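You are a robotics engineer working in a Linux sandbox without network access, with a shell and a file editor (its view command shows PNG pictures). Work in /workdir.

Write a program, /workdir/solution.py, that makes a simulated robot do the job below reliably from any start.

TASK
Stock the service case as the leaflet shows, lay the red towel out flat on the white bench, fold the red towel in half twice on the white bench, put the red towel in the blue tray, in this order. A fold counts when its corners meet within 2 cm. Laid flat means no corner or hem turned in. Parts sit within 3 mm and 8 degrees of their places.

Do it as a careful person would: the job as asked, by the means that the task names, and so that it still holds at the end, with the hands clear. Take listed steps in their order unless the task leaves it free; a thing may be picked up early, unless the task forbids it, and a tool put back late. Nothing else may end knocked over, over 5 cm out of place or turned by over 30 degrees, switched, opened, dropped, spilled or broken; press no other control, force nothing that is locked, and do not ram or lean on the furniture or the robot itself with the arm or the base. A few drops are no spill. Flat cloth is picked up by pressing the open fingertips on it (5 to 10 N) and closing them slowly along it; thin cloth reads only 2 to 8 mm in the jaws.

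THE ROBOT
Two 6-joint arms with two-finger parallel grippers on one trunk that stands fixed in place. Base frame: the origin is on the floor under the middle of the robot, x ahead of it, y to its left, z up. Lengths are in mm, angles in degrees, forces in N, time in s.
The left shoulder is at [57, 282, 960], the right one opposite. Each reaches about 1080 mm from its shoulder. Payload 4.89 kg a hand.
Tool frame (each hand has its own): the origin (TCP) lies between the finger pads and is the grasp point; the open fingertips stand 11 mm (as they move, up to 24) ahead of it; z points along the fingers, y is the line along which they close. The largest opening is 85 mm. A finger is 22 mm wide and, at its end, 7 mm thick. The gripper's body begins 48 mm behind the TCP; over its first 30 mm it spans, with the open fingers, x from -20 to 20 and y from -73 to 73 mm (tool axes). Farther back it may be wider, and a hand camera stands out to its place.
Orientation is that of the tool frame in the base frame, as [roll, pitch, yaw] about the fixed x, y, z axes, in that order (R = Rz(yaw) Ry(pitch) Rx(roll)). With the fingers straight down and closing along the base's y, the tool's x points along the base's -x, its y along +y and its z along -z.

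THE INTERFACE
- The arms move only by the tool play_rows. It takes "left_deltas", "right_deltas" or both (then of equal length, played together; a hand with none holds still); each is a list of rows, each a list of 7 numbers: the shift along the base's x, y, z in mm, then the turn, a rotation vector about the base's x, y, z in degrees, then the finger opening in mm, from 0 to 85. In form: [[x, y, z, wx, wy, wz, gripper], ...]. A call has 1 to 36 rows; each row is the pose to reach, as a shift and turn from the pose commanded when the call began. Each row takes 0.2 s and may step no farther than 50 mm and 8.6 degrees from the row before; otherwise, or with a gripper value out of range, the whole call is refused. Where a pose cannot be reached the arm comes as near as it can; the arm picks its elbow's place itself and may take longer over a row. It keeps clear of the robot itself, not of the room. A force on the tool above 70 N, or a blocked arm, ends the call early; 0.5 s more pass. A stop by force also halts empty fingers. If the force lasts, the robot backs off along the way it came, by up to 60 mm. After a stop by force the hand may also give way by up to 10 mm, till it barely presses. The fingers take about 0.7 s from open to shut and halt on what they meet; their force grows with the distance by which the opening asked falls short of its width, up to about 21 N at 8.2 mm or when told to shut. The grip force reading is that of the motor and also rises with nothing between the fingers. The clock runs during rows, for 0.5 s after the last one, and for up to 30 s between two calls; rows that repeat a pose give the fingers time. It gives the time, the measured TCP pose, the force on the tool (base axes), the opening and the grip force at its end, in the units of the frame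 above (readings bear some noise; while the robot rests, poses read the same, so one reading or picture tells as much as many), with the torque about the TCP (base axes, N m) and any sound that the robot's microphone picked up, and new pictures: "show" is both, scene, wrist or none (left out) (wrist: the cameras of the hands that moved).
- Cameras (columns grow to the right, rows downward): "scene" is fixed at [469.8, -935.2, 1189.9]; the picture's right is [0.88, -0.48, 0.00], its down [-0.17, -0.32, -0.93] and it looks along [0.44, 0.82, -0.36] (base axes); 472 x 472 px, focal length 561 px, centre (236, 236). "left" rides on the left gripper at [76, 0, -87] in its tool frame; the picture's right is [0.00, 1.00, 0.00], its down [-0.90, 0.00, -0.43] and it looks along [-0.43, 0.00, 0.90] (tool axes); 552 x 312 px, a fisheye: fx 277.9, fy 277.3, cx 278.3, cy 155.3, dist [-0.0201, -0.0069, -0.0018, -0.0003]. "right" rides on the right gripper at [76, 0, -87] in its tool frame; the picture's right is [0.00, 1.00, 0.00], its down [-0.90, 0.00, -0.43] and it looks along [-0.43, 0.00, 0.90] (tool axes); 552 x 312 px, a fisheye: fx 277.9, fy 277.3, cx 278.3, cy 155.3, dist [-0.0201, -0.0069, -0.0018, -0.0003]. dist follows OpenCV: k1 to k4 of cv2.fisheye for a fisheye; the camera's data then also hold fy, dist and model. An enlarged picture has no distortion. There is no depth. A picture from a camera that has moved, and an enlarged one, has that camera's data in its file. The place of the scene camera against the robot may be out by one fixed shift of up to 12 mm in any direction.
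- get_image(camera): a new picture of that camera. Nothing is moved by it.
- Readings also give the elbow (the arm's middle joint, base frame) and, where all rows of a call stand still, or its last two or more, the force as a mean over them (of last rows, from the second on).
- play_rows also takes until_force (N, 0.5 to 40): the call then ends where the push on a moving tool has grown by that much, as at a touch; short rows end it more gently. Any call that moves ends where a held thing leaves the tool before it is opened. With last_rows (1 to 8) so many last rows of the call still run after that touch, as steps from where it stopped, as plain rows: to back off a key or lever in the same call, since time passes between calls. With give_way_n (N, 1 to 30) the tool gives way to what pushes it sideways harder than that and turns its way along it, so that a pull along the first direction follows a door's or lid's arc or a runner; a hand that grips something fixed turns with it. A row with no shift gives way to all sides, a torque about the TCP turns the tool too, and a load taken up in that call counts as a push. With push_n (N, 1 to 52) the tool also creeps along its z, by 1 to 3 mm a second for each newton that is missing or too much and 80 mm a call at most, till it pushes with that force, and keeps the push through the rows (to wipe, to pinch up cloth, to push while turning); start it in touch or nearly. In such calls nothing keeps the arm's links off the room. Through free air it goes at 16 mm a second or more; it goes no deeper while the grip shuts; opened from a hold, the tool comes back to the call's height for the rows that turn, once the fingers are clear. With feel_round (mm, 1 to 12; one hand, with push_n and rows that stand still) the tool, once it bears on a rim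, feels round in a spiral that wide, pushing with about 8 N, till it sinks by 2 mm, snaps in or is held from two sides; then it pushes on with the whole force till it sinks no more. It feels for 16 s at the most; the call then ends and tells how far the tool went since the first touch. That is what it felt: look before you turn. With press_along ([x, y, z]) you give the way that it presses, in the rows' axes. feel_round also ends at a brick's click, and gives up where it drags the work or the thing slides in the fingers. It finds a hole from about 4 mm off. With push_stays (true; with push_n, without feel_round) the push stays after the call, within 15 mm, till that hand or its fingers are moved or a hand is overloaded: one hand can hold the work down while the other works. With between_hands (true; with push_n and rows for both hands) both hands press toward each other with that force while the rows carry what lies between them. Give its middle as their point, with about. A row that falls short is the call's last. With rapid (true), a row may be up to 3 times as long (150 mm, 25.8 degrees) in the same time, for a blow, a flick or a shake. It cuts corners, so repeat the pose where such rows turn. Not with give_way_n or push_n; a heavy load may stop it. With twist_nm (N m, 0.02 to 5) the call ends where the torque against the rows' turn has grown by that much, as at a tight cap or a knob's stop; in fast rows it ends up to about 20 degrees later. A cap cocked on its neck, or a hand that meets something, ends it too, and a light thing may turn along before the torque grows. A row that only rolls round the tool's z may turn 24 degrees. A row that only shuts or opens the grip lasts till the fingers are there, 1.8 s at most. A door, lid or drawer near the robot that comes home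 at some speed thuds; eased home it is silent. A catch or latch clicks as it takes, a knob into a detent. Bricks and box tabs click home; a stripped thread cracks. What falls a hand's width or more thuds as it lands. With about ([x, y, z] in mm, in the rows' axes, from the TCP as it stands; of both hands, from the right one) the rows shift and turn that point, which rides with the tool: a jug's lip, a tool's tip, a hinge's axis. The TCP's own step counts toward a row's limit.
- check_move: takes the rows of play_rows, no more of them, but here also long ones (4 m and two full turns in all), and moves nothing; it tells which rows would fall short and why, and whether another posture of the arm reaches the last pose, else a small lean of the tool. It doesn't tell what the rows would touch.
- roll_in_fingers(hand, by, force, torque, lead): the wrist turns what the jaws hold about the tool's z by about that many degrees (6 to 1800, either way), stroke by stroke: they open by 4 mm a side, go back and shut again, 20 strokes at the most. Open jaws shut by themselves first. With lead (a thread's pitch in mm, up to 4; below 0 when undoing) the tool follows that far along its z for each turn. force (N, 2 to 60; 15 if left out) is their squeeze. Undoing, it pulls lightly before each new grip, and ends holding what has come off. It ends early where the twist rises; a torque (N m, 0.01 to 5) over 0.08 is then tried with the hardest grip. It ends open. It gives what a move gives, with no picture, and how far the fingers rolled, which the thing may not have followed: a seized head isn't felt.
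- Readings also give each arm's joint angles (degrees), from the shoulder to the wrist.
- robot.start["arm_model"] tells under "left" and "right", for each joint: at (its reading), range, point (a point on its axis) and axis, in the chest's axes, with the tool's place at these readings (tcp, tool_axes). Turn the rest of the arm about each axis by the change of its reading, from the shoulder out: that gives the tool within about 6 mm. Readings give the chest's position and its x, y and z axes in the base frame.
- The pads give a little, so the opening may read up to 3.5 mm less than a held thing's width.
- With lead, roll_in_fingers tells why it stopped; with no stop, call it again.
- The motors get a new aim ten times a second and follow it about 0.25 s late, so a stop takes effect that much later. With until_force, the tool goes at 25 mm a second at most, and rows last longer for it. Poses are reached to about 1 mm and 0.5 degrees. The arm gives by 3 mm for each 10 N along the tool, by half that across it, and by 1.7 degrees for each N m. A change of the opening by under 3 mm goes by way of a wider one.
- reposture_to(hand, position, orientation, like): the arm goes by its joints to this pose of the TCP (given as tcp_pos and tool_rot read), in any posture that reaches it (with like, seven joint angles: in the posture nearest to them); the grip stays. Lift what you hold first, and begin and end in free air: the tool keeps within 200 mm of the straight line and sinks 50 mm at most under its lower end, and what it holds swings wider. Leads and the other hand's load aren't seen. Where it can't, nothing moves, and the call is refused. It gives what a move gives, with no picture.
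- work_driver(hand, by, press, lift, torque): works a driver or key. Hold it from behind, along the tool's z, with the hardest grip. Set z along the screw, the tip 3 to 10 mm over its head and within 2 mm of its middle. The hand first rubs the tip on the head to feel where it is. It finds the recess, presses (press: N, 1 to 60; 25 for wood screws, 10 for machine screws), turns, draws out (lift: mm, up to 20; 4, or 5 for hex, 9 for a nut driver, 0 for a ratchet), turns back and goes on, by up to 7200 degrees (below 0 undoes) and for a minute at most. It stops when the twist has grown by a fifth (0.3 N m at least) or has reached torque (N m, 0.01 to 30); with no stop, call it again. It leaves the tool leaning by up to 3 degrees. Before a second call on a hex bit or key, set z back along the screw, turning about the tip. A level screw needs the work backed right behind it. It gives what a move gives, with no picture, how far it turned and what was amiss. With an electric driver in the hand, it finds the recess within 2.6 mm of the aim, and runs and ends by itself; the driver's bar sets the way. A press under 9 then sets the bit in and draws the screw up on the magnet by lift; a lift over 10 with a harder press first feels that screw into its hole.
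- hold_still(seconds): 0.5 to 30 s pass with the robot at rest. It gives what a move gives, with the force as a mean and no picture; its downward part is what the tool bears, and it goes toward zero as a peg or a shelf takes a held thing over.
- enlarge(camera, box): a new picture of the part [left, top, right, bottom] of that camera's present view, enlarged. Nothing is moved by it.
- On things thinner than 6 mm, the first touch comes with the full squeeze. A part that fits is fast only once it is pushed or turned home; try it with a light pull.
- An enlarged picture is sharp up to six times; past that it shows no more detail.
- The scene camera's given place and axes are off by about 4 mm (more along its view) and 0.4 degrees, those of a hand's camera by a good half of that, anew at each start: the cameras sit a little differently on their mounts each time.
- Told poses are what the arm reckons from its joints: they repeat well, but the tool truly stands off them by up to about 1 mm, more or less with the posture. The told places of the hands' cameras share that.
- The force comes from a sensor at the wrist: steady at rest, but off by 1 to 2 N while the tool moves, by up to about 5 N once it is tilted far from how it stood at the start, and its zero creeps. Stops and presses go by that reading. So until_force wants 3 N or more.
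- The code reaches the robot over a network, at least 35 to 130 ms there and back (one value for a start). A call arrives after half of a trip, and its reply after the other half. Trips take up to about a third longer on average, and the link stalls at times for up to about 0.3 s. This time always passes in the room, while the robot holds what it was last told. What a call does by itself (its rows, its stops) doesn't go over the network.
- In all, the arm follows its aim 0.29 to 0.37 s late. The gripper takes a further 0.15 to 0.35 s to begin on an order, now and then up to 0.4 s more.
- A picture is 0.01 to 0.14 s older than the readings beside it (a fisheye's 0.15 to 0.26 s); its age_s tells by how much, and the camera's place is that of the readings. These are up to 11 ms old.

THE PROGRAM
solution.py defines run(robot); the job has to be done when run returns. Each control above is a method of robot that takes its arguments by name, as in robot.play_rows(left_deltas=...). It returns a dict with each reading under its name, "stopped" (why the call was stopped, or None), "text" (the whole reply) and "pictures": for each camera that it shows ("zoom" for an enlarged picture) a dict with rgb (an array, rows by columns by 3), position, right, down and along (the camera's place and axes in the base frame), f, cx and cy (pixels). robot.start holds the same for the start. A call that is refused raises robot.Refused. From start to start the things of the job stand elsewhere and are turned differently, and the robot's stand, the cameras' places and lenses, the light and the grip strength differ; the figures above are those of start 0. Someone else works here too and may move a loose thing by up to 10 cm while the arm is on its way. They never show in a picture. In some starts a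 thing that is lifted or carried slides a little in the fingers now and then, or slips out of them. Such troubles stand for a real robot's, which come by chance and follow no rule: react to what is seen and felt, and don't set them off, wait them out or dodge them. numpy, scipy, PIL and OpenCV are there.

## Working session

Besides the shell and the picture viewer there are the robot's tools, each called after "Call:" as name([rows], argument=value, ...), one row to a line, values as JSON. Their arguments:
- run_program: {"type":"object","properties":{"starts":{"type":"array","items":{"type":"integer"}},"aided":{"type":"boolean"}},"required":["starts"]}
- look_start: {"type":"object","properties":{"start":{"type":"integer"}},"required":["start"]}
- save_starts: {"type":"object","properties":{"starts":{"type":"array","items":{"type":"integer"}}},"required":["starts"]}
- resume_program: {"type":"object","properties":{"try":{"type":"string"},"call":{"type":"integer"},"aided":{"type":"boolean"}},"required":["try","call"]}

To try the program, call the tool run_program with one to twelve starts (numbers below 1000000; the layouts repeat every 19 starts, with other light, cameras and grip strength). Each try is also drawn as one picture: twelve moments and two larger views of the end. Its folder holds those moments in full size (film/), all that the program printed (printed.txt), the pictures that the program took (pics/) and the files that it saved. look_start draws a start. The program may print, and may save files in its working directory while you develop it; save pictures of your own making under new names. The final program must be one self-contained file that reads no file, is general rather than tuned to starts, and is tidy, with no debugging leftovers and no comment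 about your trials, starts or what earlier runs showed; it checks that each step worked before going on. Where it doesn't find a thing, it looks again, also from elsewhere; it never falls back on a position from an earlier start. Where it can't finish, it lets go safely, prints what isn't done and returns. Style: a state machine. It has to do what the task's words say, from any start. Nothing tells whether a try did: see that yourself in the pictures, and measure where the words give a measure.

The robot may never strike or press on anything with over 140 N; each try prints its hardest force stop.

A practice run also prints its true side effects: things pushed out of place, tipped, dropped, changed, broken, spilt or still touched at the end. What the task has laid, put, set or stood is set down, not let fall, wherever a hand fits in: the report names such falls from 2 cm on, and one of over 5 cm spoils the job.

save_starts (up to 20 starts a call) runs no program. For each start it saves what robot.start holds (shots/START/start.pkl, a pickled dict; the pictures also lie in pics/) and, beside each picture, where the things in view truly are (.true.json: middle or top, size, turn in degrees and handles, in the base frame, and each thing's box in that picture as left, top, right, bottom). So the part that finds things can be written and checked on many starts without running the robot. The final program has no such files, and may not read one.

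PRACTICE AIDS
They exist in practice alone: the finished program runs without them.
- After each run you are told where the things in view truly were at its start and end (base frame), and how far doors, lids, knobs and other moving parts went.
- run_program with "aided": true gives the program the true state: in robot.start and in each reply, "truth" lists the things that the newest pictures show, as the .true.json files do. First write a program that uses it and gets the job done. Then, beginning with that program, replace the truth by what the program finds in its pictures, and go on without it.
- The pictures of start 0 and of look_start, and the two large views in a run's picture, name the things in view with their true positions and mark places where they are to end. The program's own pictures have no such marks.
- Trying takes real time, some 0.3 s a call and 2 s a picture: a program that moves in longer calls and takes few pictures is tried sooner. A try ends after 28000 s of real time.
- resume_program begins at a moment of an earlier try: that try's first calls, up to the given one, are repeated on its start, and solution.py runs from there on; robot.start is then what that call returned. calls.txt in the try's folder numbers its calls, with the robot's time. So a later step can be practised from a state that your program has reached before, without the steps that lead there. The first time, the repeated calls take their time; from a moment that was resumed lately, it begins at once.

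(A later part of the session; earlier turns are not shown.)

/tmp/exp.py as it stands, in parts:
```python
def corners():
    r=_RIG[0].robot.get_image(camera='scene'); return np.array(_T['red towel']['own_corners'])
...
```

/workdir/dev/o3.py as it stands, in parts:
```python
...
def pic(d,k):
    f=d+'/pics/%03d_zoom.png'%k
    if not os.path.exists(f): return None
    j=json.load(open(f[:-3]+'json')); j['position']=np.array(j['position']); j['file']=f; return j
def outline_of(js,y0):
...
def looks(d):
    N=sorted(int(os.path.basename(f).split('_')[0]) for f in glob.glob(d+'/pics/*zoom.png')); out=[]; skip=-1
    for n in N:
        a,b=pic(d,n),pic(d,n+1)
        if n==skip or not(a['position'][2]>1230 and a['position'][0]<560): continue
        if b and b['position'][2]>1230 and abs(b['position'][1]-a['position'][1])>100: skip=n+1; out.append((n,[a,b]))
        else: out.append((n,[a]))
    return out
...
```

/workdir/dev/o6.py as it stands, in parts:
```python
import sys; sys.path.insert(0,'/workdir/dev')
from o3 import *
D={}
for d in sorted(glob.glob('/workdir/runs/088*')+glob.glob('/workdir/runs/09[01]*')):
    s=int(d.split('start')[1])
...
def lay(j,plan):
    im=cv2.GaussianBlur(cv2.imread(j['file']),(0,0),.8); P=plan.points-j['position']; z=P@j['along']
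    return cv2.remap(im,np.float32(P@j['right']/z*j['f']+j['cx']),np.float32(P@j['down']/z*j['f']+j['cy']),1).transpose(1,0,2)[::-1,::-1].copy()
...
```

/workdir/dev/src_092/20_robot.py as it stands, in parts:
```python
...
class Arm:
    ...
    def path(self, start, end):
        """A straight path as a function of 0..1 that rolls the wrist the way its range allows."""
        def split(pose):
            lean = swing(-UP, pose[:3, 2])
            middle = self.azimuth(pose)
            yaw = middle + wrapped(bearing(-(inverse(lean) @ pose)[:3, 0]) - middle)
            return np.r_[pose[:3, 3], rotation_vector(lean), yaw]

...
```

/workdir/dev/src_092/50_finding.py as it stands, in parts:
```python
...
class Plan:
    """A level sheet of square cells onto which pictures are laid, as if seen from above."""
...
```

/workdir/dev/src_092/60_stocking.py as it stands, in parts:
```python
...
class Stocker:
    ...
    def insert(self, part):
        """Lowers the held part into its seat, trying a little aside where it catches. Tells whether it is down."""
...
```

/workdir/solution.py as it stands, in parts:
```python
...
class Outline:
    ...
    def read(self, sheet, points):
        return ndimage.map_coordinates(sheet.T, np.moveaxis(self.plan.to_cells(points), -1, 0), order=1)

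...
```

View /workdir/v/m.png

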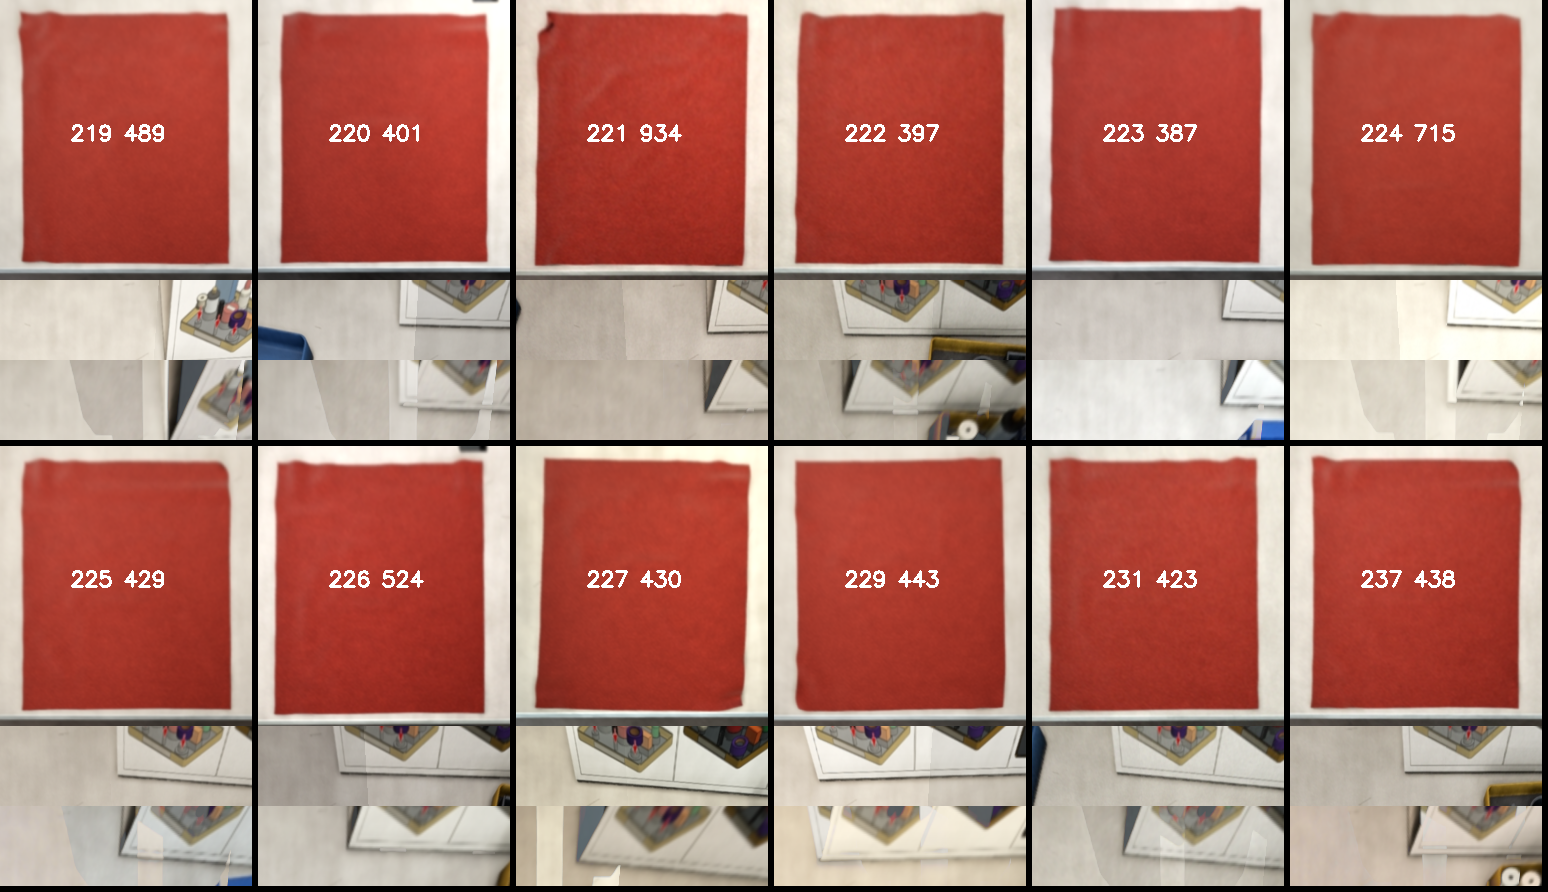

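```bash
cd /workdir; cat > dev/o7.py <<'E'
import sys; sys.path.insert(0,'/workdir/dev')
from o6 import *
rows=[]
for a in sys.argv[1:]:
    r,n,c=a.split(':'); d=glob.glob('/workdir/runs/'+r+'*')[0]; L=[x for x in looks(d) if len(x[1])==2 and x[0]>=int(n)][:2]; ims=[]
    for n,js in L:
        O=outline_of(js,js[0]['position'][1]-190); plan=Plan(np.array([*(O.corners[int(c)]*.92+.08*O.middle),742.]),45.,742.,.375)
        for j in js:
            o=lay(j,plan); o=np.uint8(255*np.clip(o/np.percentile(o,97),0,1)**.8); cv2.putText(o,'%s %d'%(r[-3:],n),(2,20),0,.6,(255,0,0),2); ims.append(o)
    # the same corner from close by, as the lower corner of the first fold
    js=[j for j in (pic(d,k) for k in range(n+3,n+16)) if j][:2]; j=js[int(c in '01')]; im=cv2.imread(j['file']); h,w=im.shape[:2]
    o=cv2.resize(im[int(h*.3):int(h*.8),int(w*.25):int(w*.75)],(240,240)); ims.append(np.uint8(255*np.clip(o/np.percentile(o,97),0,1)**.6))
    rows.append(np.hstack(ims))
cv2.imwrite('/workdir/v/m.png',np.vstack(rows))
E
python3 dev/o7.py 092_start221:934:2 092_start225:429:1 092_start237:438:1 092_start227:430:0 092_start224:715:1
```

```text
(no output)
```

View /workdir/v/m.png

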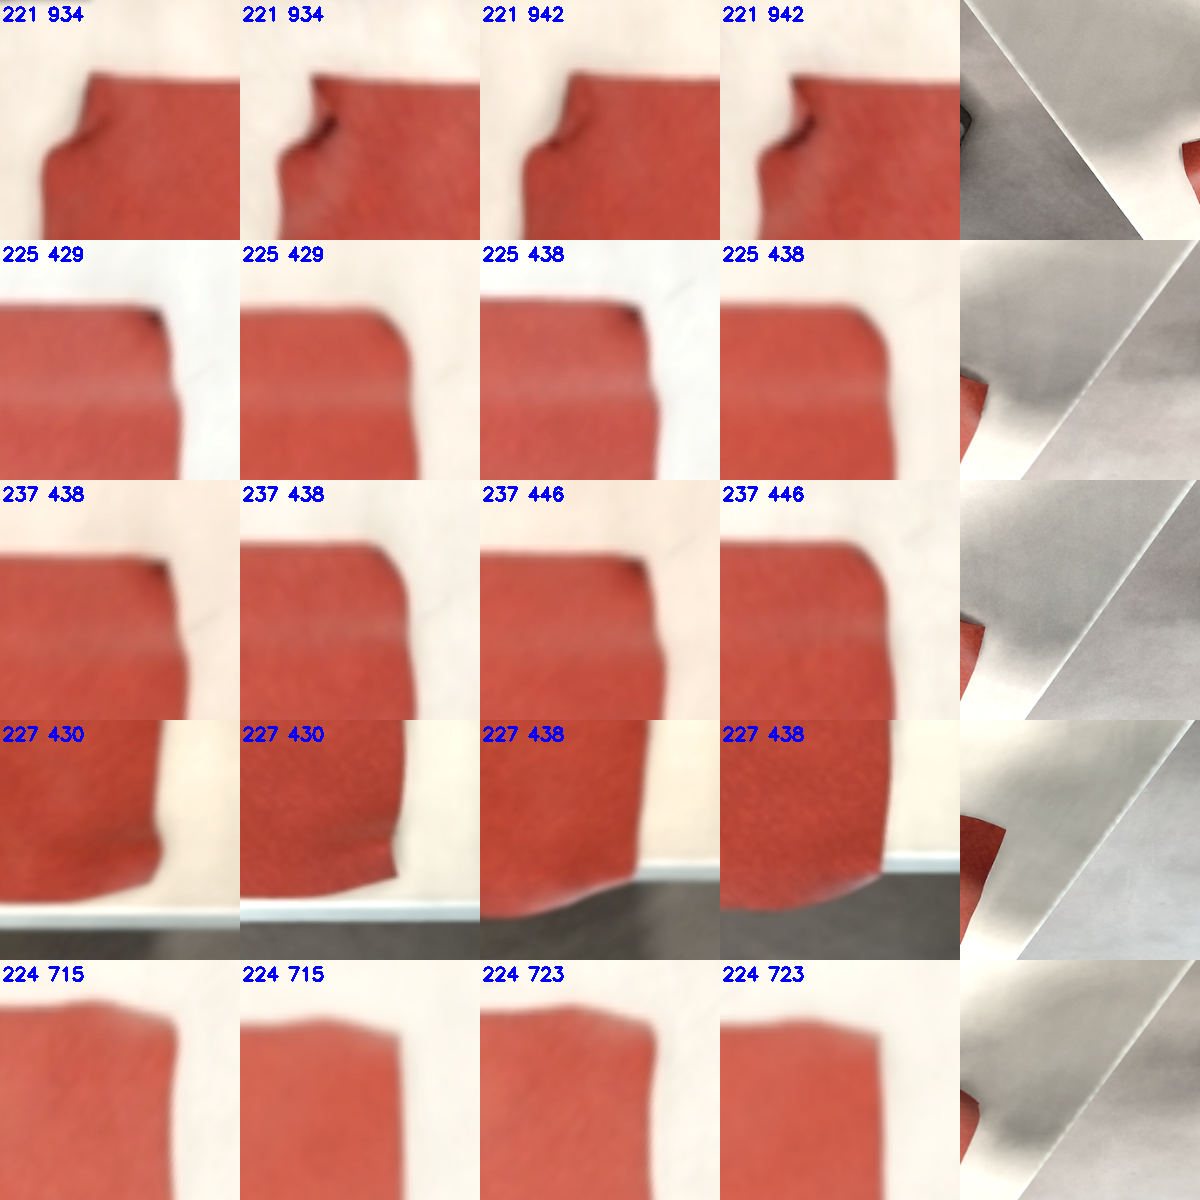

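```bash
cd /workdir; cmp solution.py runs/092_start237/solution.py && echo "same file as tried"; grep -nE "^(import|from) " solution.py; grep -niE "truth|pickle|[^_a-z]open\(|imwrite|debug|todo|trial|start [0-9]|earlier run|layout|log\(|snap\(" solution.py; grep -n "print(" solution.py; sed -n 1,14p solution.py; python3 dev/names.py solution.py
```

```text
same file as tried
5:import itertools
6:from collections import Counter
7:from dataclasses import dataclass
9:import cv2
10:import numpy as np
11:from scipy import ndimage
12:from scipy.spatial.transform import Rotation
2142:                print(f"{state.__name__}: {trouble}")
2144:        print("The job is done." if self.progress == TIDY else "Not done: " + "; ".join(STEPS[self.progress:]))
2303:            print("fill_tray: a layer of the folded towel was not in the fingers")
"""Stocks the service case, lays the red towel flat, folds it twice and puts it in the blue tray.

Lengths are in mm, angles in degrees, forces in N. A pose is a 4 x 4 matrix in the base frame.
"""
import itertools
from collections import Counter
from dataclasses import dataclass

import cv2
import numpy as np
from scipy import ndimage
from scipy.spatial.transform import Rotation

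HANDS = ("left", "right")
unused __init__ chest
unused move leg
unused move at
unused move opening
unused align k
unused sweep offset
unused sweep x
unused sweep lean
unused obstacles foot
unused choose_grasp round_part
unused choose_grasp round_seat
unused inspect spot
unused inspect others
unused __init__ way
unused slide first
unused tool_poses hold
unused scoop lower_finger_at
unused slip_out pose
unused fold width
unused fold_second end
unused take_far_corner least_quality
once __post_init__
```

```bash
cd /workdir && cmp solution.py dev/final_v7.py && echo identical && python3 -c "import ast;ast.parse(open('solution.py').read());print('parses')" && wc -l solution.py
```

```text
identical
parses
2337 solution.py
```

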